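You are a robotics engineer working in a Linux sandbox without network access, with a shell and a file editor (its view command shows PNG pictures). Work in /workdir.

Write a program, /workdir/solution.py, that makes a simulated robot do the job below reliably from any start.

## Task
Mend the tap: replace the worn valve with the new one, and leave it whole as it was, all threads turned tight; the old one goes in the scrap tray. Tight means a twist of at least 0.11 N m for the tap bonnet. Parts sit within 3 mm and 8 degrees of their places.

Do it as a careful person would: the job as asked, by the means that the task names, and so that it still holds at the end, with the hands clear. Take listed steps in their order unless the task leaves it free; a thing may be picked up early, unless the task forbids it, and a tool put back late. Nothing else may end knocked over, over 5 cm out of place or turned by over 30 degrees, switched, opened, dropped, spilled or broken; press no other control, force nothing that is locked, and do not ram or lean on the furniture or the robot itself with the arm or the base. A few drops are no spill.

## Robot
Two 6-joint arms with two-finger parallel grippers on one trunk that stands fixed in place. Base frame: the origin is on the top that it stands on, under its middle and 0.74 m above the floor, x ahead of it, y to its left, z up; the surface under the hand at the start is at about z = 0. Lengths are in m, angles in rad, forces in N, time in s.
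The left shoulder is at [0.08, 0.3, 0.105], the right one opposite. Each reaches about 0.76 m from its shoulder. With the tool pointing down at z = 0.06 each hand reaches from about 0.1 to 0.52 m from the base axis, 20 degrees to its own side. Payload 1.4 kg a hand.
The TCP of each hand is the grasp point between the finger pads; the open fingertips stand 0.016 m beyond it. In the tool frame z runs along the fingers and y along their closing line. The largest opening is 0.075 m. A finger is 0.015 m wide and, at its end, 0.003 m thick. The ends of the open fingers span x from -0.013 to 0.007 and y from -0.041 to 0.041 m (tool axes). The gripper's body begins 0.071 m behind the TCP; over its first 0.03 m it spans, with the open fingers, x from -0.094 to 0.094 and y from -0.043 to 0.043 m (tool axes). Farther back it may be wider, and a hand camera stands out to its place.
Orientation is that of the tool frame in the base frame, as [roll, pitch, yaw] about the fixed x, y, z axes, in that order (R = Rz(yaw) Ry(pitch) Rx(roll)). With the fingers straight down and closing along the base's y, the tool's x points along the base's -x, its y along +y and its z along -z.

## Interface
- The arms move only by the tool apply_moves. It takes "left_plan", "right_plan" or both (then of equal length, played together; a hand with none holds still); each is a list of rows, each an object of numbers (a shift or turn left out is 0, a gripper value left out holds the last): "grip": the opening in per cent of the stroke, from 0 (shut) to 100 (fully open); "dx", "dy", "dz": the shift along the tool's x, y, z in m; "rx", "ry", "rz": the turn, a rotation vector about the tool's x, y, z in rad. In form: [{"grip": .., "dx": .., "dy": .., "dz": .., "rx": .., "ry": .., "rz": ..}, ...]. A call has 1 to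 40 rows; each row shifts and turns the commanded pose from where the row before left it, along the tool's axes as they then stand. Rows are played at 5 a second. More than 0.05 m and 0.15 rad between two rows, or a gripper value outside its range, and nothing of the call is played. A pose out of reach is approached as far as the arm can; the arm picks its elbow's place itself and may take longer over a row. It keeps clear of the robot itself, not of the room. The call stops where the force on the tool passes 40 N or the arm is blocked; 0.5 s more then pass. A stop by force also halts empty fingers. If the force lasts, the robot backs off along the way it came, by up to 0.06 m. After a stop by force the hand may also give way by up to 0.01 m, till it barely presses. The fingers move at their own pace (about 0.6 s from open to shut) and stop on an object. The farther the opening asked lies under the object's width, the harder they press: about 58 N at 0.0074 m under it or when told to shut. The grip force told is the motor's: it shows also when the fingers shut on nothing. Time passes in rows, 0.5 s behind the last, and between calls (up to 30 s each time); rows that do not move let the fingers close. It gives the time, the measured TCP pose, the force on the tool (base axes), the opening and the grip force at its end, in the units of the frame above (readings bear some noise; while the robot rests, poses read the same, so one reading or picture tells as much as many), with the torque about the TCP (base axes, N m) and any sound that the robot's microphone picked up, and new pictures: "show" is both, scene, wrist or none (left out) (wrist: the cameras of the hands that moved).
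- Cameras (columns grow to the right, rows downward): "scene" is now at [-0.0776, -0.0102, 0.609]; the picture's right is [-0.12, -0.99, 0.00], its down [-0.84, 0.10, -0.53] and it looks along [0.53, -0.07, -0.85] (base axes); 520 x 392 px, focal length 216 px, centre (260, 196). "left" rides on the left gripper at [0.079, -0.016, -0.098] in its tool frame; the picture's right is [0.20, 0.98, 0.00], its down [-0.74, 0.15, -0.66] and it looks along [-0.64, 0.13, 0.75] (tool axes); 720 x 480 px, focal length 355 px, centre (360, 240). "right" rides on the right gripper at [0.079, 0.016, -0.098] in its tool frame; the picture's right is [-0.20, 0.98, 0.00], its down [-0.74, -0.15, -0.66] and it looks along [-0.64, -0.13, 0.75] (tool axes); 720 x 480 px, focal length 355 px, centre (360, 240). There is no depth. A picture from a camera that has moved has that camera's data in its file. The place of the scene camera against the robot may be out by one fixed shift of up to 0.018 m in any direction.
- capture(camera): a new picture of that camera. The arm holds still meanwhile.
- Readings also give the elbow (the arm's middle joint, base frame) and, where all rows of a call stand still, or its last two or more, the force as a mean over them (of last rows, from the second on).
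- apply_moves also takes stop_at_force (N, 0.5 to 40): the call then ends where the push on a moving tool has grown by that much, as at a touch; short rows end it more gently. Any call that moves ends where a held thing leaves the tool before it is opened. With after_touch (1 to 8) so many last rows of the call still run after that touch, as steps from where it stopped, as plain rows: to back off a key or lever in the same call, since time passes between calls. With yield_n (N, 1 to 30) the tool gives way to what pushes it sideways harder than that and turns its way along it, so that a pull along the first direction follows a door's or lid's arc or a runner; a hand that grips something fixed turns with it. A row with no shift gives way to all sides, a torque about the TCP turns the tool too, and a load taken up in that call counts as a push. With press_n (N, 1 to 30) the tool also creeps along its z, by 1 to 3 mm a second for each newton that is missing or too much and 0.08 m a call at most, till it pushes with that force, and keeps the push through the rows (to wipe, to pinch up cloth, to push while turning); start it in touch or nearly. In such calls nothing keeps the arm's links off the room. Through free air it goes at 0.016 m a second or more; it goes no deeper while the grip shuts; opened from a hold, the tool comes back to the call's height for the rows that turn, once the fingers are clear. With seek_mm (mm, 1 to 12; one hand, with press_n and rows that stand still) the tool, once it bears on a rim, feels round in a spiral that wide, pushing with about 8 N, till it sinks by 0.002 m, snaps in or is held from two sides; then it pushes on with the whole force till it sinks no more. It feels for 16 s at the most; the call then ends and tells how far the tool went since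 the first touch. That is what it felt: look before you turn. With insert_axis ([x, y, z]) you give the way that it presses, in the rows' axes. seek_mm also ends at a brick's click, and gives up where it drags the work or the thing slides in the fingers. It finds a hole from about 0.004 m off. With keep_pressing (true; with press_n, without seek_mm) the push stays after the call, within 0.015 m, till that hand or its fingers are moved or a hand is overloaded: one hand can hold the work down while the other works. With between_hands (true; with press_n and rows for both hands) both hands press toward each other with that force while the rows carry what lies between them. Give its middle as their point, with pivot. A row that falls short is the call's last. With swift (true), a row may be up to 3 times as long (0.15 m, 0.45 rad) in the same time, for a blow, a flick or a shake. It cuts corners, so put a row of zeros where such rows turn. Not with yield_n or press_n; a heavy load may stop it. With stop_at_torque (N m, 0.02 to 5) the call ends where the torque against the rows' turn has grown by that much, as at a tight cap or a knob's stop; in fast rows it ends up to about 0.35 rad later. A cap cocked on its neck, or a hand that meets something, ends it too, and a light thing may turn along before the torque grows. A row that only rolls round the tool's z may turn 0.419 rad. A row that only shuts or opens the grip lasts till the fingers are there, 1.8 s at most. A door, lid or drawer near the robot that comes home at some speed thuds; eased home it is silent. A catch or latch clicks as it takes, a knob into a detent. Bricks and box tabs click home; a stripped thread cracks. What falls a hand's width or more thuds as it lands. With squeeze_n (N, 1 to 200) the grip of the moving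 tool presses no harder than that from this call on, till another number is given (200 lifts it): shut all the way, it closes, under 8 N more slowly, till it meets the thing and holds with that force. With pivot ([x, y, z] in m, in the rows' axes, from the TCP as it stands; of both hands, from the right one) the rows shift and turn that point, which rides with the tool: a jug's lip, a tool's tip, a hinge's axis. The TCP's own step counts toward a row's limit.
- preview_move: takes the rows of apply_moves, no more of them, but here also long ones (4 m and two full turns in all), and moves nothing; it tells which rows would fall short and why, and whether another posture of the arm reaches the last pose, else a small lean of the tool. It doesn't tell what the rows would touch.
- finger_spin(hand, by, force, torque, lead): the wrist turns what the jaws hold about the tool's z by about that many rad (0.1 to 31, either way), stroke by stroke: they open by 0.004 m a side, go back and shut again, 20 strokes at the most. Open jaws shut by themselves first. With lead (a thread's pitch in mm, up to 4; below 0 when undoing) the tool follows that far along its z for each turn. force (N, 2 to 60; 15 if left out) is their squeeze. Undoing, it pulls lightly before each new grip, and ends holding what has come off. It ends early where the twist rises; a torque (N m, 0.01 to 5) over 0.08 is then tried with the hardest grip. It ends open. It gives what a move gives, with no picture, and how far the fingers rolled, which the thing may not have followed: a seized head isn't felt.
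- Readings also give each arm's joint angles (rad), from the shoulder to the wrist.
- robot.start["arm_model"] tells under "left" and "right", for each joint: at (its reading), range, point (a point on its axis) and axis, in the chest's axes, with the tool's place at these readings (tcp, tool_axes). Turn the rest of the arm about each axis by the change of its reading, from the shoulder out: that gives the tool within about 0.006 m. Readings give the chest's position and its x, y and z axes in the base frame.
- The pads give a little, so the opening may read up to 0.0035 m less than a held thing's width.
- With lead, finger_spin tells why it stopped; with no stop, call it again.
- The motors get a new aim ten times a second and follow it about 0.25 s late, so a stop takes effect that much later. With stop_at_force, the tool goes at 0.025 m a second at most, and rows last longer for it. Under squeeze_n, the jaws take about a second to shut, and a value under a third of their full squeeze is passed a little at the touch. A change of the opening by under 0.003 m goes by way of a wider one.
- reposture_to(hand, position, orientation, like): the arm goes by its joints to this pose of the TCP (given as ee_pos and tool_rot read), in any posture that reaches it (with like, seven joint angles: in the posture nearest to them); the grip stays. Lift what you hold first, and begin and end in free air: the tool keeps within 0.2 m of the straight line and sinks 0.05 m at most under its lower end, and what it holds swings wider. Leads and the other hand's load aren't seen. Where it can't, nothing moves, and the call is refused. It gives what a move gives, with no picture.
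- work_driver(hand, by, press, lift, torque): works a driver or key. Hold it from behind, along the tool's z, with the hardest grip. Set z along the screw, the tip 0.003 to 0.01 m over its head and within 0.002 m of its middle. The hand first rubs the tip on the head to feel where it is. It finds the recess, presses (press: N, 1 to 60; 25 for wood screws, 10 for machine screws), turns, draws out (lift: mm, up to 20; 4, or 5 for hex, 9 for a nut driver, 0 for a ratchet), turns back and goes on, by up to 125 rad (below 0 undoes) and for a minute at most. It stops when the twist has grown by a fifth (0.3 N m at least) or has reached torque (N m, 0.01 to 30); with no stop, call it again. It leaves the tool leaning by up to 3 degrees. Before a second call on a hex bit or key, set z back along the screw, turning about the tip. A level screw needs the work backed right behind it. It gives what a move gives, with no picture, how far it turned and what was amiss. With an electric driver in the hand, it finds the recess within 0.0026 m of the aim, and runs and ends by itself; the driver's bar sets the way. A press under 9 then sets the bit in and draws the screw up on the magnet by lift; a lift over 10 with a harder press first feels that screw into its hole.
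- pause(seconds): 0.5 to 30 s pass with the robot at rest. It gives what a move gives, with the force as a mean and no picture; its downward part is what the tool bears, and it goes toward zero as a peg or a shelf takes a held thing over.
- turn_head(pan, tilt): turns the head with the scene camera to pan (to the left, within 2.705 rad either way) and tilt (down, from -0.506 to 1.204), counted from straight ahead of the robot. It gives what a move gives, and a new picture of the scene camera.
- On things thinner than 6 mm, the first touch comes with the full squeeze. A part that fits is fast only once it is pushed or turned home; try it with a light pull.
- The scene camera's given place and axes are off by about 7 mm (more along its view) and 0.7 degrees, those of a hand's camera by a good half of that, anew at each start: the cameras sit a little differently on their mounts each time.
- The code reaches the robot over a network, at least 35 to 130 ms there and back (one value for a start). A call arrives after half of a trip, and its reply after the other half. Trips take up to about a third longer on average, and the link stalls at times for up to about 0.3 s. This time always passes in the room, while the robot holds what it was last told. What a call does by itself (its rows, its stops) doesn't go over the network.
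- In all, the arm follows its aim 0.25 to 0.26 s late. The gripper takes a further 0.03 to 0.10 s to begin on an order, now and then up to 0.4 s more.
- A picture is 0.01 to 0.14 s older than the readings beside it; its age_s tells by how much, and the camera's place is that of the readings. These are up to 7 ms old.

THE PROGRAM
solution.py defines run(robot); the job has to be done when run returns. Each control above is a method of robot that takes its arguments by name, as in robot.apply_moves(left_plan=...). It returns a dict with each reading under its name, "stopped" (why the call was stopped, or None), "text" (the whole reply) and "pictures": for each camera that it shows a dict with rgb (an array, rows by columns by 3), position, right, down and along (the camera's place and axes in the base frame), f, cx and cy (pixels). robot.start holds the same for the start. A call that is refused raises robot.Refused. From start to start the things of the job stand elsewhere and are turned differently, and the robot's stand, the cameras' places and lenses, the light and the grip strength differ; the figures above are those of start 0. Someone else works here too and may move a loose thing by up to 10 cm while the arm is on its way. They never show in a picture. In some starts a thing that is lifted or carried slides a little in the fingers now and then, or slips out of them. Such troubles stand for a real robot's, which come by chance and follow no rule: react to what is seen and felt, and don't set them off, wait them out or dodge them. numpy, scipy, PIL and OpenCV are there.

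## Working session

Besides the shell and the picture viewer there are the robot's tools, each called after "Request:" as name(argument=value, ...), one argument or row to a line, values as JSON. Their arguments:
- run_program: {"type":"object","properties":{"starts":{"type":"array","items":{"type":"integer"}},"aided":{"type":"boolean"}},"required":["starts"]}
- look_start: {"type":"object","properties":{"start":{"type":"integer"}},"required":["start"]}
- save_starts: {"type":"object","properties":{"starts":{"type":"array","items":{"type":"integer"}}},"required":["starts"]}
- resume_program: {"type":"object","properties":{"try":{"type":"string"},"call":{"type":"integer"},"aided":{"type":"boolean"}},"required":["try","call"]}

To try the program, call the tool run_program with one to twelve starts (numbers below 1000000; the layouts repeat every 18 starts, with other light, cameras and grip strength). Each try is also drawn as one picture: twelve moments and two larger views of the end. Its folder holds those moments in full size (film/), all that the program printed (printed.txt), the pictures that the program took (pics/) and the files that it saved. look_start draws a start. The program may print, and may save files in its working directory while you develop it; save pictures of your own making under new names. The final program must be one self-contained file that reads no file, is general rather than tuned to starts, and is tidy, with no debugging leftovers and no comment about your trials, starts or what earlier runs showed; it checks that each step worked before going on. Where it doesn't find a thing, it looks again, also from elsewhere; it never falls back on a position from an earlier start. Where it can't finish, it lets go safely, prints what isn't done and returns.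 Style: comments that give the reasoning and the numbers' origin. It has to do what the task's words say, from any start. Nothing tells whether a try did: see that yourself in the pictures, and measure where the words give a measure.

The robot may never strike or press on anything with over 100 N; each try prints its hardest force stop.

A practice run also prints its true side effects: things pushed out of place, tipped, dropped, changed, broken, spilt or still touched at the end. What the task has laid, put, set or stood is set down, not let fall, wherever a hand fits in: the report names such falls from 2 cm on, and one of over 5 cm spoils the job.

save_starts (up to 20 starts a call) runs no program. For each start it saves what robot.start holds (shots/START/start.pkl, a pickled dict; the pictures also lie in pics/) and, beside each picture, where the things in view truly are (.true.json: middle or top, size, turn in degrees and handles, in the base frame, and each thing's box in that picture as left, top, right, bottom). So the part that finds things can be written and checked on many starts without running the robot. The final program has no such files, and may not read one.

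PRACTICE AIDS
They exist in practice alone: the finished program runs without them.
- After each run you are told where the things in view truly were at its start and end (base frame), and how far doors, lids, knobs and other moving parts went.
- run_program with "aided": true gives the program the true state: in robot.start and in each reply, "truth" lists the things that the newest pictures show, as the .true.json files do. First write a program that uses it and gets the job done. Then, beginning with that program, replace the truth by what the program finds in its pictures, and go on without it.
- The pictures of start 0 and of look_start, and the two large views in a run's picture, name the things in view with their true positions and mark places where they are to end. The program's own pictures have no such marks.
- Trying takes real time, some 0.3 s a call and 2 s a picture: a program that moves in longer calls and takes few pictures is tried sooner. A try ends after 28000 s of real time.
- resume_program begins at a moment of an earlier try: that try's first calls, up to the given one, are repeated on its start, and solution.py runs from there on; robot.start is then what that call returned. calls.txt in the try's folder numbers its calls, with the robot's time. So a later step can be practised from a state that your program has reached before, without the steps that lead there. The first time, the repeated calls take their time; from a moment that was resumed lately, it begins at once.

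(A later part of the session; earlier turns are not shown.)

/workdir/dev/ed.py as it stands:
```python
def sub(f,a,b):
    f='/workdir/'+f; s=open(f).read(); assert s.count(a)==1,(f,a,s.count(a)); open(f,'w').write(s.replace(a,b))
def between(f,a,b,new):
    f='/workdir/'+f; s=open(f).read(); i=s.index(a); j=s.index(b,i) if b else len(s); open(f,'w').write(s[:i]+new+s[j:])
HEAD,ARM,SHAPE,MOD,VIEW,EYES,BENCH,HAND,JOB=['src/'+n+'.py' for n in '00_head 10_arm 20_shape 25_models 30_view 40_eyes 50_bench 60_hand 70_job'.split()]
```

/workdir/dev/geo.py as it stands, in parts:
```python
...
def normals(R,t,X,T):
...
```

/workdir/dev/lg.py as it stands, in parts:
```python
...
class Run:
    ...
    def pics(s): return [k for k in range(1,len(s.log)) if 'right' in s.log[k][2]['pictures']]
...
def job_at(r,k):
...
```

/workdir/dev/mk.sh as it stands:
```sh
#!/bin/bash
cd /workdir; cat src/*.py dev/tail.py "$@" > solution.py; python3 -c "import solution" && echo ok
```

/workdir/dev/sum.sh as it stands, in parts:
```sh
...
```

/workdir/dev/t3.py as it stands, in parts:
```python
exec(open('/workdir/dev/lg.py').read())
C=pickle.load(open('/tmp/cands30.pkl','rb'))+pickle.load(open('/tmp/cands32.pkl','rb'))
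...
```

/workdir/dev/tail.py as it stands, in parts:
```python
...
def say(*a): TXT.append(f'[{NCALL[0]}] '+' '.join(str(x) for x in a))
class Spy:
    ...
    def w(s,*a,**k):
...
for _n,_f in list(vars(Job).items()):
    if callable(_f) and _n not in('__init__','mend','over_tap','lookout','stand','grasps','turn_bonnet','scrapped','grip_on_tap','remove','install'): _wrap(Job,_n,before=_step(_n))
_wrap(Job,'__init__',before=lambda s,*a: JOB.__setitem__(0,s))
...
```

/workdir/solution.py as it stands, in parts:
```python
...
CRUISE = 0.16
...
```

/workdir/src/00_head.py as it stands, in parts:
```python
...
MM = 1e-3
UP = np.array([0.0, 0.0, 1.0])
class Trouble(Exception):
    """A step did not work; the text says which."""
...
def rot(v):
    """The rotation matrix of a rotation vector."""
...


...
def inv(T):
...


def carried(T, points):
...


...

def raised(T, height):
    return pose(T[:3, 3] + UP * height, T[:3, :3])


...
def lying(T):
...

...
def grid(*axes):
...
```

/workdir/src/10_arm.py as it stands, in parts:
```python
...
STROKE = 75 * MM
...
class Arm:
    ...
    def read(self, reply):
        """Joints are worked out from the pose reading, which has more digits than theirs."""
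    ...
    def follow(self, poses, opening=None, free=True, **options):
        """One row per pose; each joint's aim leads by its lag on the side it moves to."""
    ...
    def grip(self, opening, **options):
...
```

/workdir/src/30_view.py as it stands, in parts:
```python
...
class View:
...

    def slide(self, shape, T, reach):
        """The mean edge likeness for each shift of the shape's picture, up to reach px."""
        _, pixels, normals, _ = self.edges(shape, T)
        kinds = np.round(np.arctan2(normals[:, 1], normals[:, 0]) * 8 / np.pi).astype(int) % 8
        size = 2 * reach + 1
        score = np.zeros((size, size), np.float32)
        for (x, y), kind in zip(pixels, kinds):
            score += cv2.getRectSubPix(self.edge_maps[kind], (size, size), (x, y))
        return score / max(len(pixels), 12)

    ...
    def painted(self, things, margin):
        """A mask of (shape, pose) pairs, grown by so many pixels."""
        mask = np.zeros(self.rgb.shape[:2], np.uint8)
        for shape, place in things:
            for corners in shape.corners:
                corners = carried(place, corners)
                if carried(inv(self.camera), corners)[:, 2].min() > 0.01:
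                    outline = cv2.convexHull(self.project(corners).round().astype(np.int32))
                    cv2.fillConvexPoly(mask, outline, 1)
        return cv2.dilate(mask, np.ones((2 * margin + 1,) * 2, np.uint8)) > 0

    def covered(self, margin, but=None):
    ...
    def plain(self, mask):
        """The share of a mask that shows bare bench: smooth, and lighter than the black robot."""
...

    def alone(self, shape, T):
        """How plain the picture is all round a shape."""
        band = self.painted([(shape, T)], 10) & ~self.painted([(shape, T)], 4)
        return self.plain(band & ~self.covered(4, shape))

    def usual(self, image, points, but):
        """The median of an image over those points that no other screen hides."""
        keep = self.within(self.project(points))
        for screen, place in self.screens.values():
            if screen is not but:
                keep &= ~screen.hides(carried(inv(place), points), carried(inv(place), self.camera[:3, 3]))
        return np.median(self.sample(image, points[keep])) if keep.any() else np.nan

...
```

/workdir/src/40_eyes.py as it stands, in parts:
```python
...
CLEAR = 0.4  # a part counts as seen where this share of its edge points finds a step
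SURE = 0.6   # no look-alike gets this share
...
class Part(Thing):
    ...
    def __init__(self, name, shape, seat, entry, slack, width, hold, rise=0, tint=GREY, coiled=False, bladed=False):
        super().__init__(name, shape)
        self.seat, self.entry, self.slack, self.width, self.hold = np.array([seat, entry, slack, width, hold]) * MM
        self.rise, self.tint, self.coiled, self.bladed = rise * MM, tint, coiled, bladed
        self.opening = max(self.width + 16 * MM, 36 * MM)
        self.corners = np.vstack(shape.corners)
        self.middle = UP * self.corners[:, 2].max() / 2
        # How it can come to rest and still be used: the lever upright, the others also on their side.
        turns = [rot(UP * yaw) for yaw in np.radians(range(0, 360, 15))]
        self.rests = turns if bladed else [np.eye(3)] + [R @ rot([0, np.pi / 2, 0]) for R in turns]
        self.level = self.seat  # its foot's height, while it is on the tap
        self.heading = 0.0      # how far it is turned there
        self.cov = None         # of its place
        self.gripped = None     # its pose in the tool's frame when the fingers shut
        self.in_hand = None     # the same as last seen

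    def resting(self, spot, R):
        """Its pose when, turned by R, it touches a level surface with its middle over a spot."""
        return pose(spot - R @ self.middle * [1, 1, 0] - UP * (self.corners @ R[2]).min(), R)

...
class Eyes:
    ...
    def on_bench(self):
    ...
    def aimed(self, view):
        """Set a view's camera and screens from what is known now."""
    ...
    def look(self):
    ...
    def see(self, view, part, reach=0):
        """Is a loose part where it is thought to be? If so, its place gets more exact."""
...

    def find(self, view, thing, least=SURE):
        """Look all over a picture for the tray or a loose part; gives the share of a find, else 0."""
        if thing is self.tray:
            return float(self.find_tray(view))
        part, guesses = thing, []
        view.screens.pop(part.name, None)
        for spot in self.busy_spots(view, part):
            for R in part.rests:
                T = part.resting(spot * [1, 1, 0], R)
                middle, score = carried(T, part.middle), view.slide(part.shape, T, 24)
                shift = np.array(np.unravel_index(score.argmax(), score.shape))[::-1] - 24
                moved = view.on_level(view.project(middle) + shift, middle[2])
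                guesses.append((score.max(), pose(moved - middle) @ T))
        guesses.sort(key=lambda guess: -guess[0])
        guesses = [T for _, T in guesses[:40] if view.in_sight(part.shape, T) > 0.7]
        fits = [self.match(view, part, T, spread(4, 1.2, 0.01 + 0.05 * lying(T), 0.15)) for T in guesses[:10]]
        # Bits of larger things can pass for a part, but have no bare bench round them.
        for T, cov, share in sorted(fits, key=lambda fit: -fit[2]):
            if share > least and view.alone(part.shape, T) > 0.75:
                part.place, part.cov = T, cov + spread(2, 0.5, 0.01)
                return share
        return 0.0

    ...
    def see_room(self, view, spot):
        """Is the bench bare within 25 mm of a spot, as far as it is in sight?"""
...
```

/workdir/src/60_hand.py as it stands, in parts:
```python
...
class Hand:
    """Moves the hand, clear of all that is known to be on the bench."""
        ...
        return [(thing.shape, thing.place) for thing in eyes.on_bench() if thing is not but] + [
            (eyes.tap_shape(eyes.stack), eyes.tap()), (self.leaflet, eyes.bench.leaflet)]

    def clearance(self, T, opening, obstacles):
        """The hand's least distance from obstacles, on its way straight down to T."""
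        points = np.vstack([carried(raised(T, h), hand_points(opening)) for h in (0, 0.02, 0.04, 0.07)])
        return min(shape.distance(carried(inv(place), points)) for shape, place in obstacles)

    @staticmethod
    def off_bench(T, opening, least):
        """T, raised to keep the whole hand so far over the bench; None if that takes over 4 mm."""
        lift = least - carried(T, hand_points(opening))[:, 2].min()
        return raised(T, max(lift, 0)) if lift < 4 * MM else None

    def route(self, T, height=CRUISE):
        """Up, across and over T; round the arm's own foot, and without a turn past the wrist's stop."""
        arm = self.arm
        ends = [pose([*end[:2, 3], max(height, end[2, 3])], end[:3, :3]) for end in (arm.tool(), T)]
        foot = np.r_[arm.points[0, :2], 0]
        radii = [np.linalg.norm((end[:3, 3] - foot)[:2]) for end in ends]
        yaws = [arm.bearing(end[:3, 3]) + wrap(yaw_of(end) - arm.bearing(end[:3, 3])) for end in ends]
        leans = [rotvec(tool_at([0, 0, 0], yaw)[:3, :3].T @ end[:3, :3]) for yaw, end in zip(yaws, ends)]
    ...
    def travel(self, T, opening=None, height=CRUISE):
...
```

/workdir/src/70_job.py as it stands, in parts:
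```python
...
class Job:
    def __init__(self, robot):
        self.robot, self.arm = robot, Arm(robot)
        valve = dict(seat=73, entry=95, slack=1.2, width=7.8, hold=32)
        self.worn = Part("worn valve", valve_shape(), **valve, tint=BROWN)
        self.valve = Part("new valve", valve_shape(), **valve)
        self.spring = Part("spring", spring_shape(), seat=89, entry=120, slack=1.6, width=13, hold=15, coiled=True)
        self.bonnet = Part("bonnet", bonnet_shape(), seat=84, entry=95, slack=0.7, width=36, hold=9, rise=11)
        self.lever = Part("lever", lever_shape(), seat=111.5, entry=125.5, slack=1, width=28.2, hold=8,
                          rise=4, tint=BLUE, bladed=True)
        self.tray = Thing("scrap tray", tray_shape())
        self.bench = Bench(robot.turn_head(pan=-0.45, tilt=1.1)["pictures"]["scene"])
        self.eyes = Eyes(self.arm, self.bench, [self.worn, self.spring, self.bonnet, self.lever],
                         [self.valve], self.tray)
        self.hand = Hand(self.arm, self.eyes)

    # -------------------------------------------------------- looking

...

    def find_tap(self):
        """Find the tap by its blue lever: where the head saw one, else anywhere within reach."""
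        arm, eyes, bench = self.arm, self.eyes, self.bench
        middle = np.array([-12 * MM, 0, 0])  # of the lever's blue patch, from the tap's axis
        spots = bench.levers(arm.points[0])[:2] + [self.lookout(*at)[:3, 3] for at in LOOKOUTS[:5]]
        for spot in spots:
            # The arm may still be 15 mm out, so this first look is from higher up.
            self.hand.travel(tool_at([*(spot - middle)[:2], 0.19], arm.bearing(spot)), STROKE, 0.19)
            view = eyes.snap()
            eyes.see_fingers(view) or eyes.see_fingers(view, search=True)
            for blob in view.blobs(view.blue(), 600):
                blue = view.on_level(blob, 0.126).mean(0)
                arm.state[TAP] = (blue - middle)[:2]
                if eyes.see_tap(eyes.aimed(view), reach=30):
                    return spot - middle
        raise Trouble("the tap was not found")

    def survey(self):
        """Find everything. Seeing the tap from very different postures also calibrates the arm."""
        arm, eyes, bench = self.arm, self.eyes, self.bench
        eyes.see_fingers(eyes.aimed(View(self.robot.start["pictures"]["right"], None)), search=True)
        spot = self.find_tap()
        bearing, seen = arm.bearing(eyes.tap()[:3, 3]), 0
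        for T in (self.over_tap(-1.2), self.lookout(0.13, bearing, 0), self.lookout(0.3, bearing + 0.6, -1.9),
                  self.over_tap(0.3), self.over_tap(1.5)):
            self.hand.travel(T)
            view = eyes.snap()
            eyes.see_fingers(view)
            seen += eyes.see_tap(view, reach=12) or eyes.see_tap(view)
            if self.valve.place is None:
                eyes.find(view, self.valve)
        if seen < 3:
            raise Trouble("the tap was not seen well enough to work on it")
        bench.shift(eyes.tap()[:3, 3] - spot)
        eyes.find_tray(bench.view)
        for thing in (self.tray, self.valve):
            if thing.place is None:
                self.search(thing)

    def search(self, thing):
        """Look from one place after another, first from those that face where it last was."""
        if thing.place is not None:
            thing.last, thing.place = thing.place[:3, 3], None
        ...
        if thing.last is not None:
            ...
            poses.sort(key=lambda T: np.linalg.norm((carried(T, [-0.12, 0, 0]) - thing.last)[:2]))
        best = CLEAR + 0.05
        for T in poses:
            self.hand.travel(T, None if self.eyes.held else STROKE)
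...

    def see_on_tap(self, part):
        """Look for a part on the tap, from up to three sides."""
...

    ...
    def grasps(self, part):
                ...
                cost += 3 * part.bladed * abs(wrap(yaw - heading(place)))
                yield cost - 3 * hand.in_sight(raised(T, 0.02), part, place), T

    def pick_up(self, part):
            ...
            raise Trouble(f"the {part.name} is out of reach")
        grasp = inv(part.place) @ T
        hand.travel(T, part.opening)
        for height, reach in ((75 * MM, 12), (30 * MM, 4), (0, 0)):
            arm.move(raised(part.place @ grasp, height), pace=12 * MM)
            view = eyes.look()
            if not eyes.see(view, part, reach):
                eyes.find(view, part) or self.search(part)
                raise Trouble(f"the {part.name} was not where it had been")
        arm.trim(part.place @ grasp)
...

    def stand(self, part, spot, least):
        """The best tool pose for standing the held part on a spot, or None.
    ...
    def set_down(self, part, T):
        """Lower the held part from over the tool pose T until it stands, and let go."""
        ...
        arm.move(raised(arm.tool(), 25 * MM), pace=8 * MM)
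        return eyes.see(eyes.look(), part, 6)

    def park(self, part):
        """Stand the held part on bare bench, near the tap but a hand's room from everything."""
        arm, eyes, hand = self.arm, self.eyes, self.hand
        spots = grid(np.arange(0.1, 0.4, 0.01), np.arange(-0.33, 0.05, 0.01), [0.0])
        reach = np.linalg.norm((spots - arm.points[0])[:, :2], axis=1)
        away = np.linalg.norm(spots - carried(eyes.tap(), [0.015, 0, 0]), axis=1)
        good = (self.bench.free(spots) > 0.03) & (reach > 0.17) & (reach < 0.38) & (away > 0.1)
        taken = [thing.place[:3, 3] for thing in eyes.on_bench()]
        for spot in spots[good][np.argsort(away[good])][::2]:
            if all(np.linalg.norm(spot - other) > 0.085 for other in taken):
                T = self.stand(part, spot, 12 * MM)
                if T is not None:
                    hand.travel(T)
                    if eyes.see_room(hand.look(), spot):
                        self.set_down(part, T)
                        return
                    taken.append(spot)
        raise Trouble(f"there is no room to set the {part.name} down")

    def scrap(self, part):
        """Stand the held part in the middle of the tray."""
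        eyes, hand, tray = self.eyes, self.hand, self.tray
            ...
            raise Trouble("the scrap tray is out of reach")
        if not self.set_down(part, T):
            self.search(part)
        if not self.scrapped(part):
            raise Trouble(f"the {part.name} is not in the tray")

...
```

View /tmp/a.png

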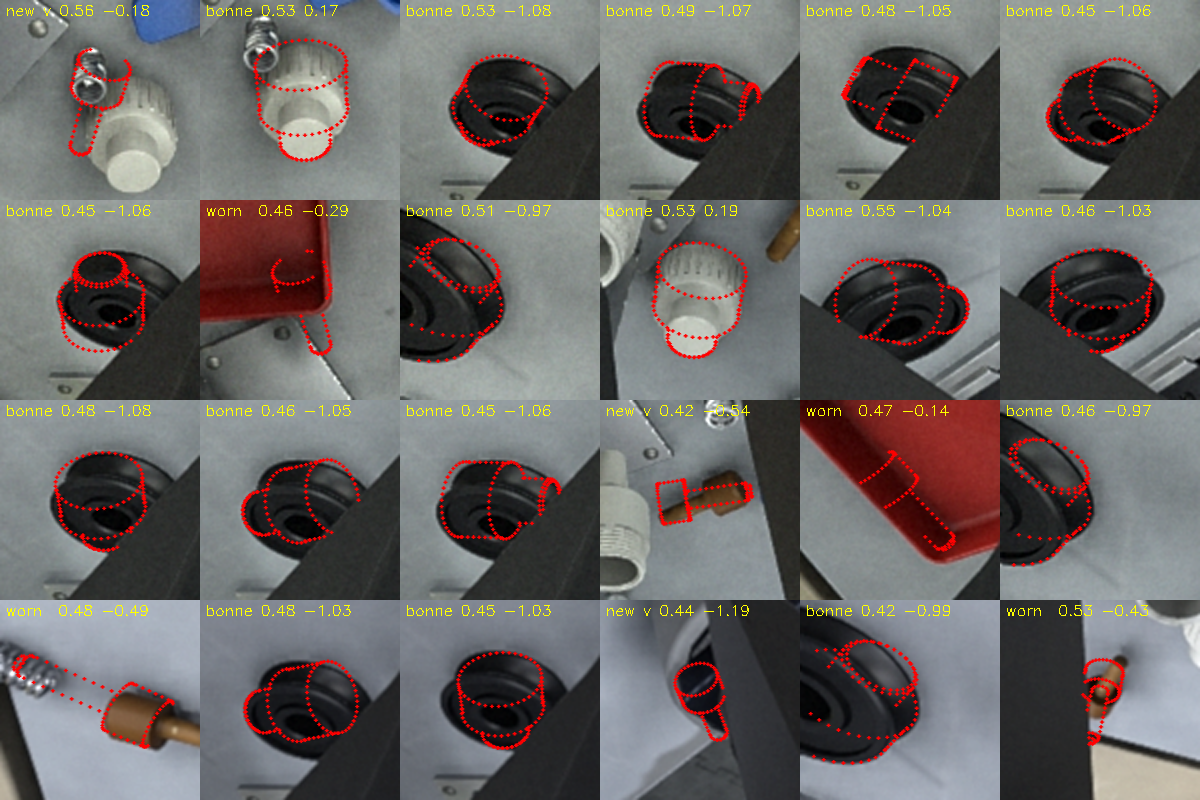

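```bash
cd /workdir && cat > /tmp/e.py <<'EOF'
exec(open('/workdir/dev/ed.py').read())
between(VIEW,'    def alone(self','    def usual(','''    def stands_out(self, shape, T):
        """Is a part there, rather than a bit of something larger, a straight edge or a black wheel?"""
        free, inside = ~self.covered(4, shape), self.painted([(shape, T)], 0)
        band = self.painted([(shape, T)], 10) & ~self.painted([(shape, T)], 4) & free
        rim = inside & self.grown(~inside, 1) & free
        if not rim.any() or self.plain(band) < 0.75:
            return False
        soft = cv2.GaussianBlur(inside.astype(np.float32), (0, 0), 1.5)
        kinds = self.kinds(np.stack([cv2.Sobel(soft, cv2.CV_32F, *axis)[rim] for axis in ((1, 0), (0, 1))], 1))
        likeness = np.array([self.grown(edges > 0.12, 1)[rim] for edges in self.edge_maps])
        outlined = likeness[kinds, np.arange(len(kinds))].mean()
        # In log brightness the brown valve is 0.7 darker than the bench at most, black things 1 or more.
        return outlined > 0.88 and np.median(self.light[band]) - np.median(self.light[inside & free]) < 0.85

''')
sub(VIEW,'''        kinds = np.round(np.arctan2(normals[:, 1], normals[:, 0]) * 8 / np.pi).astype(int) % 8
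''','')
sub(VIEW,'zip(pixels, kinds):','zip(pixels, self.kinds(normals)):')
sub(VIEW,'''    def slide(self''','''    @staticmethod
    def kinds(normals):
        """Which of the eight edge maps goes with each normal."""
        return np.round(np.arctan2(normals[:, 1], normals[:, 0]) * 8 / np.pi).astype(int) % 8

    def slide(self''')
sub(VIEW,'''        return cv2.dilate(mask, np.ones((2 * margin + 1,) * 2, np.uint8)) > 0
''','''        return self.grown(mask, margin)

    @staticmethod
    def grown(mask, margin):
        return cv2.dilate(mask.astype(np.uint8), np.ones((2 * margin + 1,) * 2, np.uint8)) > 0
''')
between(EYES,'        # How it can come to rest','        self.level = self.seat','')
sub(EYES,'''    def resting(self''','''    def rests(self, fallen):
        """The ways it can be turned on the bench, 15 degrees apart."""
        turns = [rot(UP * yaw) for yaw in np.radians(range(0, 360, 15))]
        if fallen:
            return [R @ rot([0, np.pi / 2, 0]) for R in turns]
        return turns if self.bladed else turns[:1]

    def resting(self''')
sub(EYES,'def find(self, view, thing, least=SURE):','def find(self, view, thing, least=SURE, fallen=False):')
sub(EYES,'for R in part.rests:','for R in part.rests(fallen):')
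sub(EYES,'0.01 + 0.05 * lying(T), 0.15)','0.01 + 0.05 * fallen, 0.15)')
sub(EYES,'''        # Bits of larger things can pass for a part, but have no bare bench round them.
''','')
sub(EYES,'view.alone(part.shape, T) > 0.75:','view.stands_out(part.shape, T):')
between(JOB,'        best = CLEAR + 0.05\n','        if thing.place is None:\n            raise Trouble(f"the {thing.name} was not found")','''        best, views = CLEAR + 0.05, []
        for T in poses:
            self.hand.travel(T, None if self.eyes.held else STROKE)
            views.append(self.eyes.look())
            best = max(best, self.eyes.find(views[-1], thing, best))
            if best > SURE:
                return
        # Look-alikes are commoner for a part on its side, so that comes last.
        # A lever on its side or back could not be put on again by one hand.
        for view in views if thing not in (self.tray, self.lever) else ():
            best = max(best, self.eyes.find(view, thing, best, fallen=True))
''')
EOF
python3 /tmp/e.py && cat > dev/t4.py <<'EOF'
exec(open('/workdir/dev/lg.py').read())
# every find of earlier runs: same answer with the new filter?
for name in sys.argv[1:]:
    r=Run(name.replace('runs/','')); out=[]
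    for k in r.pics():
        st=r.log[k][3]['stack']
        if not('survey' in st or 'search' in st) or 'find_tap' in st: continue
        nxt=r.log[k+1][3].get('places',{}); now=r.log[k][3].get('places',{})
        for n in nxt:
            if n not in now and n!='scrap tray':
                j,v=job_at(r,k); j.arm.state=r.log[k+1][3]['state'].copy(); j.eyes.aimed(v); p={p.name:p for p in j.eyes.parts}[n]
                t=time.time(); sh=j.eyes.find(v,p,.45); out.append('%s %.2f %s'%(n,sh,'' if not sh else '%.1f'%(np.linalg.norm((p.place-nxt[n])[:3,3])*1000)))
    print(name,out)
EOF
python3 dev/t4.py runs/018_start* runs/019_start* 2>&1 | tail -30
```

```text
runs/018_start10 ['new valve 0.83 0.0']
runs/018_start11 ['new valve 0.85 0.0']
runs/018_start12 ['new valve 0.78 0.0', 'lever 0.87 0.2']
runs/018_start13 ['new valve 0.84 0.0']
runs/018_start14 ['new valve 0.82 0.0']
runs/018_start15 ['new valve 0.73 0.0']
runs/018_start16 ['new valve 0.71 0.0']
runs/018_start4 ['new valve 0.64 0.0']
runs/019_start17 ['new valve 0.67 0.0']
runs/019_start18 ['new valve 0.77 0.0']
runs/019_start19 ['new valve 0.70 0.0', 'lever 0.92 0.0']
runs/019_start20 ['new valve 0.75 0.0']
runs/019_start21 ['new valve 0.78 0.0']
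runs/019_start22 ['new valve 0.61 0.0']
runs/019_start23 ['new valve 0.70 0.0']
runs/019_start24 ['new valve 0.77 0.0']
runs/019_start25 ['new valve 0.85 0.0']
runs/019_start26 ['new valve 0.86 0.0']
runs/019_start27 ['new valve 0.69 0.0']
runs/019_start28 ['new valve 0.85 0.0', 'spring 0.72 0.9']
```

```bash
cd /workdir && dev/sum.sh 019 | cut -c1-220; cat > /tmp/e.py <<'EOF'
exec(open('/workdir/dev/ed.py').read())
# another approach after a failed pick-up
sub(JOB,'''        self.hand = Hand(self.arm, self.eyes)
''','''        self.hand = Hand(self.arm, self.eyes)
        self.tried = []  # the tool poses of pick-ups so far: a second attempt comes from another side
''')
sub(JOB,'''                yield cost - 3 *''','''                cost += 2 * sum(alike(T, other) for other in self.tried)
                yield cost - 3 *''')
sub(JOB,'''        grasp = inv(part.place) @ T
''','''        self.tried.append(T)
        grasp = inv(part.place) @ T
''')
sub(HEAD,'''def raised(''','''def alike(A, B):
    """Are two poses within 10 mm and 0.5 rad of each other?"""
    return np.linalg.norm((A - B)[:3, 3]) < 10 * MM and np.trace(A[:3, :3].T @ B[:3, :3]) > 1 + 2 * np.cos(0.5)


def raised(''')
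sub(JOB,'''            view = eyes.look()
            if not eyes.see(view, part, reach):
                eyes.find(view, part) or self.search(part)
                raise''','''            if not self.check_place(part, reach):
                raise''')
sub(JOB,'''    def see_on_tap(self, part):''','''    def check_place(self, part, reach):
        """Is a loose part where it is thought to be? If not, it is looked for."""
        view = self.eyes.look()
        if self.eyes.see(view, part, reach):
            return True
        if not self.eyes.find(view, part):
            self.search(part)
        return False

    def see_on_tap(self, part):''')
sub(JOB,'''        return eyes.see(eyes.look(), part, 6)
''','''        self.check_place(part, 6)
''')
sub(JOB,'''        if not self.set_down(part, T):
            self.search(part)
''','''        self.set_down(part, T)
''')
between(JOB,'    def park(self','    def scrap(self','''    def park(self, part):
        """Stand the held part on bare bench: near the tap, and a hand's room from everything if there is that much."""
        arm, eyes, hand = self.arm, self.eyes, self.hand
        spots = grid(np.arange(0.1, 0.4, 0.01), np.arange(-0.33, 0.05, 0.01), [0.0])
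        reach = np.linalg.norm((spots - arm.points[0])[:, :2], axis=1)
        away = np.linalg.norm(spots - carried(eyes.tap(), [0.015, 0, 0]), axis=1)
        taken = [thing.place[:3, 3] for thing in eyes.on_bench()]
        for bare, apart, clear in ((0.03, 0.085, 12 * MM), (0.015, 0.05, 4 * MM)):
            good = (self.bench.free(spots) > bare) & (reach > 0.17) & (reach < 0.38) & (away > 0.1)
            for spot in spots[good][np.argsort(away[good])][::2]:
                if any(np.linalg.norm(spot - other) < apart for other in taken):
                    continue
                T = self.stand(part, spot, clear)
                if T is not None:
                    hand.travel(T)
                    if eyes.see_room(hand.look(), spot):
                        return self.set_down(part, T)
                    taken.append(spot)
        raise Trouble(f"there is no room to set the {part.name} down")

''')
EOF
python3 /tmp/e.py
cat > dev/x_drop2.py <<'EOF'

# drop parts on the way, behind the program's back
_DROP={}
_travel=Hand.travel
def _trav(s,T,opening=None,height=CRUISE):
    p=s.eyes.held
    if not _DROP:
        rng=np.random.default_rng(int(abs(s.arm.q[0])*1e7)); _DROP.update({'rng':rng,'worn valve':'scrap','new valve':'lead_in'})
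        _DROP[['spring','bonnet'][rng.integers(2)]]=['park','lead_in'][rng.integers(2)]
    if p is not None and _DROP.get(p.name)==_sys._getframe(1).f_code.co_name:
        route=s.route(T,height); up=[i for i,w in enumerate(route) if w[2,3]>=height-1e-6][0]
        tap=s.eyes.tap()[:3,3]
        far=[i for i in range(up,len(route)) if np.linalg.norm((route[i][:3,3]-tap-[.02,0,0])[:2])>.085]
        if far:
            k=far[_DROP['rng'].integers(len(far))] if p.name!='worn valve' else far[0]
            _DROP[p.name]=None
            s.arm.follow(route[:k+1]); s.arm.grip(p.width+6*MM); say('DROPPED',p.name,route[k][:3,3]*1000); s.arm.grip(0)
    _travel(s,T,opening,height)
Hand.travel=_trav
EOF
sed -i "s/'over_tap','lookout'/'over_tap','check_place','lookout'/" dev/tail.py; dev/mk.sh dev/x_drop2.py
```

```text
019_start17:  n. s. b. l.. tw 0.28 0.0,0.0 False 0.0,-0.0 1.0,-0.0 0.0,-0.6  cal0:5 held0:0 see0:0 
019_start18:  n. s. b. l.. tw 0.49 0.0,-0.0 0.0,-0.0 1.0,0.0 0.6,0.1  cal0:4 held0:0 see0:0 
019_start19:  n. s. b. l.. tw 0.33 0.0,-0.0 0.0,-0.0 0.8,-0.0 0.1,-0.5  cal0:0 held0:0 see0:1 [307] TROUBLE the lever was not where it had been;
019_start20:  n. s. b. l.. tw 0.4 0.0,0.0 0.0,0.0 0.4,0.0 0.0,-0.8  cal0:0 held0:0 see0:0 
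019_start21:  n. s. b. l.. tw 0.3 0.0,-0.0 0.0,0.0 0.5,-0.0 0.0,-0.0  cal0:0 held0:0 see0:0 
019_start22:  n. s. b. l.. tw 0.31 0.0,-0.0 0.0,0.0 0.1,0.0 0.0,-0.2  cal0:5 held0:0 see0:0 
019_start23:  n. s. b. l.. tw 0.3 0.0,-0.0 False 0.0,0.0 1.2,-0.0 0.0,-0.3  cal0:0 held0:0 see0:1 [170] TROUBLE the spring was not where it had been;
019_start24:  n. s. b. l.. tw 0.39 0.0,0.0 0.0,-0.0 0.4,-0.0 0.2,0.6  cal0:2 held0:0 see0:0 
019_start25:  n. s. b. l.. tw 0.69 0.0,-0.0 0.0,0.0 0.6,-0.0 0.0,-0.3  cal0:0 held0:0 see0:0 
019_start26:  n. s. b. l.. tw 0.3 0.0,-0.0 0.0,0.0 1.0,0.0 0.0,-0.4  cal0:0 held0:0 see0:0 
019_start27:  n. s. s. b. l.. tw 0.48 0.0,-0.0 False False False False False False False False False 0.0,0.0 False 0.0,-0.0 0.7,0.0 0.0,0.0  cal0:0 held0:0 see0:0 [193] TROUBLE the spring does not sit in its place;[220] 
019_start28:  n. s. b. l.. tw 0.29 0.0,-0.0 0.0,-0.0 0.6,0.0 0.0,-0.3  cal0:1 held0:0 see0:1 [166] TROUBLE the spring was not where it had been;
ok
```

Request:
run_program(
  starts=[34,35,36,37],
  aided=true,
)

```text
start 34: the program ran to its end; ended at 1236 s after 715 calls; force stops 0; side effects: none; picture: runs/021_start34/film.png
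truly, at the start (base frame, m): new valve middle [0.283, -0.06, 0.024], turned 29.0 degrees; tap bonnet middle [0.246, -0.16, 0.104], turned -90.0 degrees; tap lever middle [0.233, -0.16, 0.12], turned -90.0 degrees; tap scrap top [0.163, 0.045, 0.004], turned -77.0 degrees; pulley frame middle [0.376, 0.36, 0.038], turned -90.0 degrees; cover plate middle [0.486, 0.36, 0.015], turned -90.0 degrees; cable guard middle [0.436, 0.16, 0.02], turned -90.0 degrees; rubber bumper middle [0.261, 0.325, 0.009], turned -90.0 degrees; star knob middle [0.261, 0.255, 0.009], turned -90.0 degrees; pulley wheel middle [0.346, 0.16, 0.01], turned -90.0 degrees; long spacer middle [0.261, 0.395, 0.02], turned -90.0 degrees; short spacer middle [0.256, 0.185, 0.005], turned -90.0 degrees; yellow mailer left inner wall middle [0.191, -0.453, 0.002], turned to 0.0 degrees (shut 90.0, open 0.0); brass bush middle [0.256, 0.12, 0.014], turned -90.0 degrees; yellow mailer left wall top middle [0.191, -0.483, 0.002], turned to 0.0 degrees (shut 90.0, open 0.0); yellow mailer left back ear middle [0.276, -0.519, 0.002], turned to 0.0 degrees (shut 90.0, open 0.0)
truly, at the end (base frame, m): tap bonnet middle [0.246, -0.16, 0.104], turned 53.0 degrees; tap lever middle [0.233, -0.16, 0.12], turned -90.0 degrees; worn valve middle [0.174, 0.049, 0.028], turned 41.0 degrees; tap scrap top [0.163, 0.045, 0.004], turned -77.0 degrees; pulley frame middle [0.376, 0.36, 0.038], turned -90.0 degrees; cover plate middle [0.486, 0.36, 0.015], turned -90.0 degrees; cable guard middle [0.436, 0.16, 0.02], turned -90.0 degrees; rubber bumper middle [0.261, 0.325, 0.009], turned -90.0 degrees; star knob middle [0.261, 0.255, 0.009], turned -90.0 degrees; pulley wheel middle [0.346, 0.16, 0.01],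 turned -90.0 degrees; long spacer middle [0.261, 0.395, 0.02], turned -90.0 degrees; short spacer middle [0.256, 0.185, 0.005], turned -90.0 degrees; brass bush middle [0.256, 0.12, 0.014], turned -90.0 degrees; pulley leaflet middle [0.665, 0.36, 0.133], turned -90.0 degrees; tap leaflet middle [0.501, -0.117, 0.133], turned -107.0 degrees; pulley wheel middle [0.346, 0.56, 0.01], turned -90.0 degrees
truly, parts that move: yellow mailer left inner wall turns from 90 (shut) to 0 (open) degrees: 0 at the start, 0 to 0 on the way, 0 at the end; yellow mailer left wall top turns from 90 (shut) to 0 (open) degrees: 0 at the start, 0 to 0 on the way, 0 at the end; yellow mailer left back ear turns from 90 (shut) to 0 (open) degrees: 0 at the start, 0 to 0 on the way, 0 at the end; yellow mailer left outer wall turns from 90 (shut) to 0 (open) degrees: -0 at the start, -0 to -0 on the way, -0 at the end; yellow mailer left front ear turns from 90 (shut) to 0 (open) degrees: -0 at the start, -0 to -0 on the way, -0 at the end
Trying again, since the worn valve has left the fingers.
Trying again, since the new valve has left the fingers.
Trying again, since the fingers missed the new valve.
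Trying again, since the fingers missed the new valve.
Trying again, since the new valve was not where it had been.
Trying again, since the new valve is held awkwardly.
Trying again, since the new valve is held awkwardly.
Trying again, since the spring was not where it had been.
Trying again, since the bonnet has left the fingers.
Trying again, since the bonnet is held awkwardly.
Trying again, since the bonnet is held awkwardly.
Trying again, since the bonnet was not where it had been.
The tap is mended.

start 35: the program ran to its end; ended at 363 s after 212 calls; force stops 0; side effects: tap worn was dropped, not set down; picture: runs/021_start35/film.png
truly, at the start (base frame, m): new valve middle [0.21, -0.078, 0.024], turned 9.0 degrees; tap bonnet middle [0.246, -0.16, 0.104], turned -90.0 degrees; tap lever middle [0.233, -0.16, 0.12], turned -90.0 degrees; tap scrap top [0.251, -0.286, 0.004], turned -95.0 degrees; pulley frame middle [0.376, 0.36, 0.038], turned -90.0 degrees; cover plate middle [0.486, 0.36, 0.015], turned -90.0 degrees; cable guard middle [0.436, 0.16, 0.02], turned -90.0 degrees; rubber bumper middle [0.261, 0.325, 0.009], turned -90.0 degrees; star knob middle [0.261, 0.255, 0.009], turned -90.0 degrees; pulley wheel middle [0.346, 0.16, 0.01], turned -90.0 degrees; scrap tray middle [0.251, -0.286, 0.013], turned -95.0 degrees; long spacer middle [0.261, 0.395, 0.02], turned -90.0 degrees; short spacer middle [0.256, 0.185, 0.005], turned -90.0 degrees; tap leaflet middle [0.584, -0.133, 0.133], turned -80.0 degrees; brass bush middle [0.256, 0.12, 0.014], turned -90.0 degrees; pulley leaflet middle [0.665, 0.36, 0.133], turned -90.0 degrees
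truly, at the end (base frame, m): new valve middle [0.289, -0.106, 0.011], turned -14.0 degrees; valve spring middle [0.399, -0.164, 0.011], turned -107.0 degrees; tap bonnet middle [0.159, -0.163, 0.021], turned 11.0 degrees; tap lever middle [0.328, -0.097, 0.009], turned -67.0 degrees; worn valve middle [0.254, -0.289, 0.028], turned -125.0 degrees; tap scrap top [0.251, -0.286, 0.004], turned -95.0 degrees; pulley frame middle [0.376, 0.36, 0.038], turned -90.0 degrees; cover plate middle [0.486, 0.36, 0.015], turned -90.0 degrees; cable guard middle [0.436, 0.16, 0.02], turned -90.0 degrees; rubber bumper middle [0.261, 0.325, 0.009], turned -90.0 degrees; star knob middle [0.261, 0.255, 0.009], turned -90.0 degrees; pulley wheel middle [0.346, 0.16, 0.01], turned -90.0 degrees; long spacer middle [0.261, 0.395, 0.02], turned -90.0 degrees; short spacer middle [0.256, 0.185, 0.005], turned -90.0 degrees; brass bush middle [0.256, 0.12, 0.014], turned -90.0 degrees; pulley leaflet middle [0.665, 0.36, 0.133], turned -90.0 degrees
truly, parts that move: yellow mailer left inner wall turns from 90 (shut) to 0 (open) degrees: 0 at the start, 0 to 0 on the way, 0 at the end; yellow mailer left wall top turns from 90 (shut) to 0 (open) degrees: 0 at the start, 0 to 0 on the way, 0 at the end
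Trying again, since the worn valve has left the fingers.
Trying again, since the new valve has left the fingers.
Trying again, since the new valve is out of reach.
Trying again, since the new valve is out of reach.
Trying again, since the new valve is out of reach.
Trying again, since the new valve is out of reach.
Trying again, since the new valve is out of reach.
Stopped, since the new valve is out of reach. Not done: install the new valve, install the spring, install the bonnet, install the lever

start 36: the program ran to its end; ended at 682 s after 421 calls; force stops 0; side effects: tap worn was dropped, not set down; picture: runs/021_start36/film.png
truly, at the start (base frame, m): new valve middle [0.359, -0.201, 0.024], turned 90.0 degrees; tap bonnet middle [0.246, -0.16, 0.104], turned -90.0 degrees; tap lever middle [0.233, -0.16, 0.12], turned -90.0 degrees; tap scrap top [0.143, -0.151, 0.004], turned -145.0 degrees; pulley frame middle [0.376, 0.36, 0.038], turned -90.0 degrees; cover plate middle [0.486, 0.36, 0.015], turned -90.0 degrees; cable guard middle [0.436, 0.16, 0.02], turned -90.0 degrees; rubber bumper middle [0.261, 0.325, 0.009], turned -90.0 degrees; star knob middle [0.261, 0.255, 0.009], turned -90.0 degrees; pulley wheel middle [0.346, 0.16, 0.01], turned -90.0 degrees; long spacer middle [0.261, 0.395, 0.02], turned -90.0 degrees; short spacer middle [0.256, 0.185, 0.005], turned -90.0 degrees; brass bush middle [0.256, 0.12, 0.014], turned -90.0 degrees; tap leaflet middle [0.543, -0.091, 0.133], turned -86.0 degrees; pulley leaflet middle [0.665, 0.36, 0.133], turned -90.0 degrees; yellow mailer left lid wing middle [0.364, -0.533, 0.002], turned to 0.0 degrees (shut 90.0, open 0.0)
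truly, at the end (base frame, m): tap bonnet middle [0.246, -0.16, 0.104], turned 115.0 degrees; tap lever middle [0.233, -0.16, 0.12], turned -90.0 degrees; worn valve middle [0.164, -0.156, 0.028], turned -76.0 degrees; tap scrap top [0.143, -0.151, 0.004], turned -145.0 degrees; pulley frame middle [0.376, 0.36, 0.038], turned -90.0 degrees; cover plate middle [0.486, 0.36, 0.015], turned -90.0 degrees; cable guard middle [0.436, 0.16, 0.02], turned -90.0 degrees; rubber bumper middle [0.261, 0.325, 0.009], turned -90.0 degrees; star knob middle [0.261, 0.255, 0.009], turned -90.0 degrees; pulley wheel middle [0.346, 0.16, 0.01], turned -90.0 degrees; long spacer middle [0.261, 0.395, 0.02], turned -90.0 degrees; short spacer middle [0.256, 0.185, 0.005], turned -90.0 degrees; scrap tray middle [0.143, -0.151, 0.013], turned -145.0 degrees; brass bush middle [0.256, 0.12, 0.014], turned -90.0 degrees; pulley leaflet middle [0.665, 0.36, 0.133], turned -90.0 degrees; pulley wheel middle [0.346, 0.56, 0.01], turned -90.0 degrees
truly, parts that move: yellow mailer left lid wing turns from 90 (shut) to 0 (open) degrees: 0 at the start, 0 to 0 on the way, 0 at the end; yellow mailer left inner wall turns from 90 (shut) to 0 (open) degrees: 0 at the start, 0 to 0 on the way, 0 at the end; yellow mailer left wall top turns from 90 (shut) to 0 (open) degrees: 0 at the start, 0 to 0 on the way, 0 at the end
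Trying again, since the worn valve has left the fingers.
Trying again, since the new valve has left the fingers.
Trying again, since the bonnet has left the fingers.
Trying again, since the bonnet was not where it had been.
The tap is mended.

start 37: the program ran to its end; ended at 961 s after 453 calls; force stops 0; side effects: tap worn was dropped, not set down; picture: runs/021_start37/film.png
truly, at the start (base frame, m): new valve middle [0.223, 0.001, 0.024], turned -145.0 degrees; tap bonnet middle [0.246, -0.21, 0.104], turned -90.0 degrees; tap lever middle [0.233, -0.21, 0.12], turned -90.0 degrees; tap scrap top [0.235, -0.337, 0.004], turned 98.0 degrees; pulley frame middle [0.376, 0.31, 0.038], turned -90.0 degrees; cover plate middle [0.486, 0.31, 0.015], turned -90.0 degrees; long spacer middle [0.261, 0.345, 0.02], turned -90.0 degrees; rubber bumper middle [0.261, 0.275, 0.009], turned -90.0 degrees; star knob middle [0.261, 0.205, 0.009], turned -90.0 degrees; scrap tray middle [0.235, -0.337, 0.013], turned 98.0 degrees; cable guard middle [0.436, 0.11, 0.02], turned -90.0 degrees; pulley wheel middle [0.346, 0.11, 0.01], turned -90.0 degrees; tap leaflet middle [0.581, -0.163, 0.133], turned -92.0 degrees; short spacer middle [0.256, 0.135, 0.005], turned -90.0 degrees; pulley wheel middle [0.346, 0.51, 0.01], turned -90.0 degrees; pulley leaflet middle [0.665, 0.31, 0.133], turned -90.0 degrees
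truly, at the end (base frame, m): new valve middle [0.347, -0.299, 0.011], turned 7.0 degrees; tap lever middle [0.177, -0.178, 0.009], turned 13.0 degrees; worn valve middle [0.244, -0.321, 0.015], turned -170.0 degrees; tap scrap top [0.235, -0.337, 0.004], turned 98.0 degrees; pulley frame middle [0.376, 0.31, 0.038], turned -90.0 degrees; cover plate middle [0.486, 0.31, 0.015], turned -90.0 degrees; long spacer middle [0.261, 0.345, 0.02], turned -90.0 degrees; rubber bumper middle [0.261, 0.275, 0.009], turned -90.0 degrees; star knob middle [0.261, 0.205, 0.009], turned -90.0 degrees; cable guard middle [0.436, 0.11, 0.02], turned -90.0 degrees; pulley wheel middle [0.346, 0.11, 0.01], turned -90.0 degrees; short spacer middle [0.256, 0.135, 0.005], turned -90.0 degrees; pulley wheel middle [0.346, 0.51, 0.01], turned -90.0 degrees; brass bush middle [0.256, 0.07, 0.014], turned -90.0 degrees; pulley leaflet middle [0.665, 0.31, 0.133], turned -90.0 degrees; scrap tray middle [0.235, -0.337, 0.013], turned 98.0 degrees
truly, parts that move: yellow mailer left inner wall turns from 90 (shut) to 0 (open) degrees: 0 at the start, 0 to 0 on the way, 0 at the end
Trying again, since the spring has left the fingers.
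Trying again, since the worn valve has left the fingers.
Trying again, since the new valve has left the fingers.
Trying again, since the new valve is held awkwardly.
Trying again, since the new valve is held awkwardly.
Trying again, since the new valve is held awkwardly.
Trying again, since the new valve is held awkwardly.
Trying again, since the new valve was not where it had been.
Stopped, since the new valve is held awkwardly. Not done: install the new valve, install the spring, install the bonnet, install the lever
```

```bash
cd /workdir && grep -v "cal tap\|cal fing\|find .* 0.00\|on_tap .* False\|persist\|free_hand" runs/021_start37/log.txt | awk '/DROPPED new/{f=1} f' | cut -c1-150 | head -90
```

```text
[163] DROPPED new valve [226.7 -40.9 160. ]
[165] TROUBLE the new valve has left the fingers
[168] see_on_tap new valve t=296
[174] search new valve t=304
[194]    find new valve 0.73 [237.5 -78.4  10. ]
[194]    find new valve 0.73 [237.9 -77.3  10.3]
[194] pick_up new valve t=344
[198]    see new valve 1 0.72 [ -0.6   1.8  -2.2 -10.9  -4.3  -1. ] [237.4 -76.4   9.8]
[200]    see new valve 1 0.69 [ -0.2   0.1   0.1 -11.6  -6.3  -1.3] [237.2 -76.3   9.9]
[202]    see new valve 1 0.63 [-0.1 -0.2  0.  -7.  -3.8 -0.7] [237.2 -76.5   9.9]
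[206]    trim 4 [ 0.1 -0.6 -0.6] [5.  0.5 0.5]
[207]    close new valve 0.0078 [-35.    0.   11.9]
[209]    held 1 0.66 [-34.6  -0.   11.7] [999.9  -0.2] 
[209] lead_in new valve t=386
[209] TROUBLE the new valve is held awkwardly
[209] park new valve t=386
[212]    held 1 0.55 [-34.8   0.   11.6] [999.7  -2.9] 
[212]    room 1
[212] set_down new valve t=391
[214]    held 1 0.58 [-34.7  -0.   11.7] [999.8  -0.2] 
[217]    lower [ 0.3  0.5  1.5 -8.  -5.1  6.5] [-1.1, -0.2, 3.7]
[221]    see new valve 0 0.12 [ 1.8  1.   0.1 -9.1  6.6 -0.1] [190.6 -68.1   8.2]
[221] search new valve t=401
[241]    find new valve 0.69 [205.5 -65.3  10.8]
[241]    find new valve 0.73 [206.4 -64.1  10.1]
[241]    find new valve 0.81 [206.  -64.7  10.5]
[242] pick_up new valve t=475
[246]    see new valve 1 0.72 [-0.3  0.7 -2.   1.2  1.4 -0.5] [206.2 -64.5   9.9]
[248]    see new valve 1 0.75 [-0.1  0.2 -0.9 -0.3 -0.4 -0.2] [206.2 -64.5   9.5]
[250]    see new valve 1 0.62 [-0.1 -0.4  0.1 -0.6 -2.  -1.1] [206.  -64.9   9.4]
[250]    trim 0 [0.1 0.7 0.2] [-1.5  1.8  3. ]
[251]    close new valve 0.0078 [-34.1   0.   12.5]
[253]    held 1 0.75 [-35.5  -0.   11.6] [999.7  -0.7] 
[253] lead_in new valve t=490
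[253] TROUBLE the new valve is held awkwardly
[253] park new valve t=490
[256]    held 1 0.68 [-35.7   0.   11.7] [999.8  -4.1] 
[256]    room 1
[256] set_down new valve t=494
[258]    held 1 0.68 [-35.5  -0.   11.6] [999.8  -1.3] 
[261]    lower [ 0.2  0.3  2.2  4.  -3.8 -0. ] [-0.3, 0.1, 2.8]
[265]    see new valve 0 0.24 [0.  0.1 0.  1.6 4.6 0. ] [194.7 -65.8   8.3]
[265] search new valve t=505
[285]    find new valve 0.65 [198.5 -73.1  10.1]
[285]    find new valve 0.70 [198.9 -74.   10. ]
[286] pick_up new valve t=578
[290]    see new valve 1 0.70 [-0.3  1.1 -1.9 -9.  -4.7 -5.3] [198.7 -73.5   9.5]
[292]    see new valve 1 0.72 [-0.3  0.2 -0.6 -7.2 -2.5 -1. ] [198.5 -73.6   9.3]
[294]    see new valve 1 0.73 [-0.5  0.4  0.5 -7.1 -3.3 -1.2] [198.  -73.2  10. ]
[298]    trim 4 [ 0.3 -0.9 -0.4] [11.1 -0.4  4.3]
[299]    close new valve 0.008 [-34.6   0.   11.9]
[301]    held 1 0.75 [-34.3  -0.   12. ] [999.9  -1.2] 
[301] lead_in new valve t=594
[301] TROUBLE the new valve is held awkwardly
[301] park new valve t=594
[304]    held 1 0.55 [-34.4  -0.   12.1] [999.9  -2.6] 
[304]    room 1
[304] set_down new valve t=598
[306]    held 1 0.70 [-34.3  -0.   12.1] [999.9  -1.4] 
[309]    lower [ 0.6  1.2  1.4 -0.9 -6.1  5.3] [-2.5, 1.5, 4.5]
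[313]    see new valve 0 0.23 [  2.2  -1.2   0.6 -26.6   2.3   0. ] [211.3 -57.4   7.3]
[313] search new valve t=610
[333]    find new valve 0.77 [217.7 -63.3  10.4]
[334] pick_up new valve t=680
[338]    see new valve 1 0.53 [-0.4 -1.5  2.3 -4.3 -3.9 -9.1] [216.8 -64.1  11.2]
[340]    see new valve 1 0.49 [ 0.1  0.1 -0.2 -3.  -4.2 -4.8] [217.  -64.1  11. ]
[342]    see new valve 1 0.48 [-0.3  0.2 -0.3 -4.4 -2.   0.3] [216.9 -64.1  11. ]
[342]    trim 0 [-0.2 -0.3 -0.1] [4.5 1.3 2.4]
[343]    close new valve 0.008 [-33.6   0.   12.2]
[345]    held 1 0.59 [-35.5  -0.   11.2] [998.7  -6. ] 
[345] lead_in new valve t=694
[345] TROUBLE the new valve is held awkwardly
[345] park new valve t=694
[348]    held 1 0.61 [-35.2   0.   12.6] [996.6  -6.5] 
[348]    room 1
[348] set_down new valve t=699
[350]    held 1 0.71 [-35.   -0.   13.4] [995.1  -2.7] 
[353]    lower [-0.3 -0.8  1.8 -8.5 -2.9  4.9] [-0.3, 0.1, 3.6]
[357]    see new valve 0 0.21 [  2.3  -2.8   0.5 -11.5   3.6   0.1] [214.9 -59.4   6.6]
[357] search new valve t=711
[377]    find new valve 0.63 [224.1 -69.1  10.1]
[377]    find new valve 0.64 [224.6 -70.   10.4]
[377]    find new valve 0.70 [224.3 -69.6  10.5]
[378] pick_up new valve t=780
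[382]    see new valve 1 0.45 [-0.8 -0.3  0.7 26.5  4.5 25.6] [223.4 -69.6  10.7]
[384]    see new valve 0 0.28 [-0.3  0.5 -0.7  3.7 -0.3  3.2] [223.4 -69.6  10.7]
[384] search new valve t=791
[404]    find new valve 0.66 [223.7 -69.9  10.4]
[404]    find new valve 0.66 [225.3 -72.3  10.3]
[404]    find new valve 0.67 [223.8 -71.2   9.8]
```

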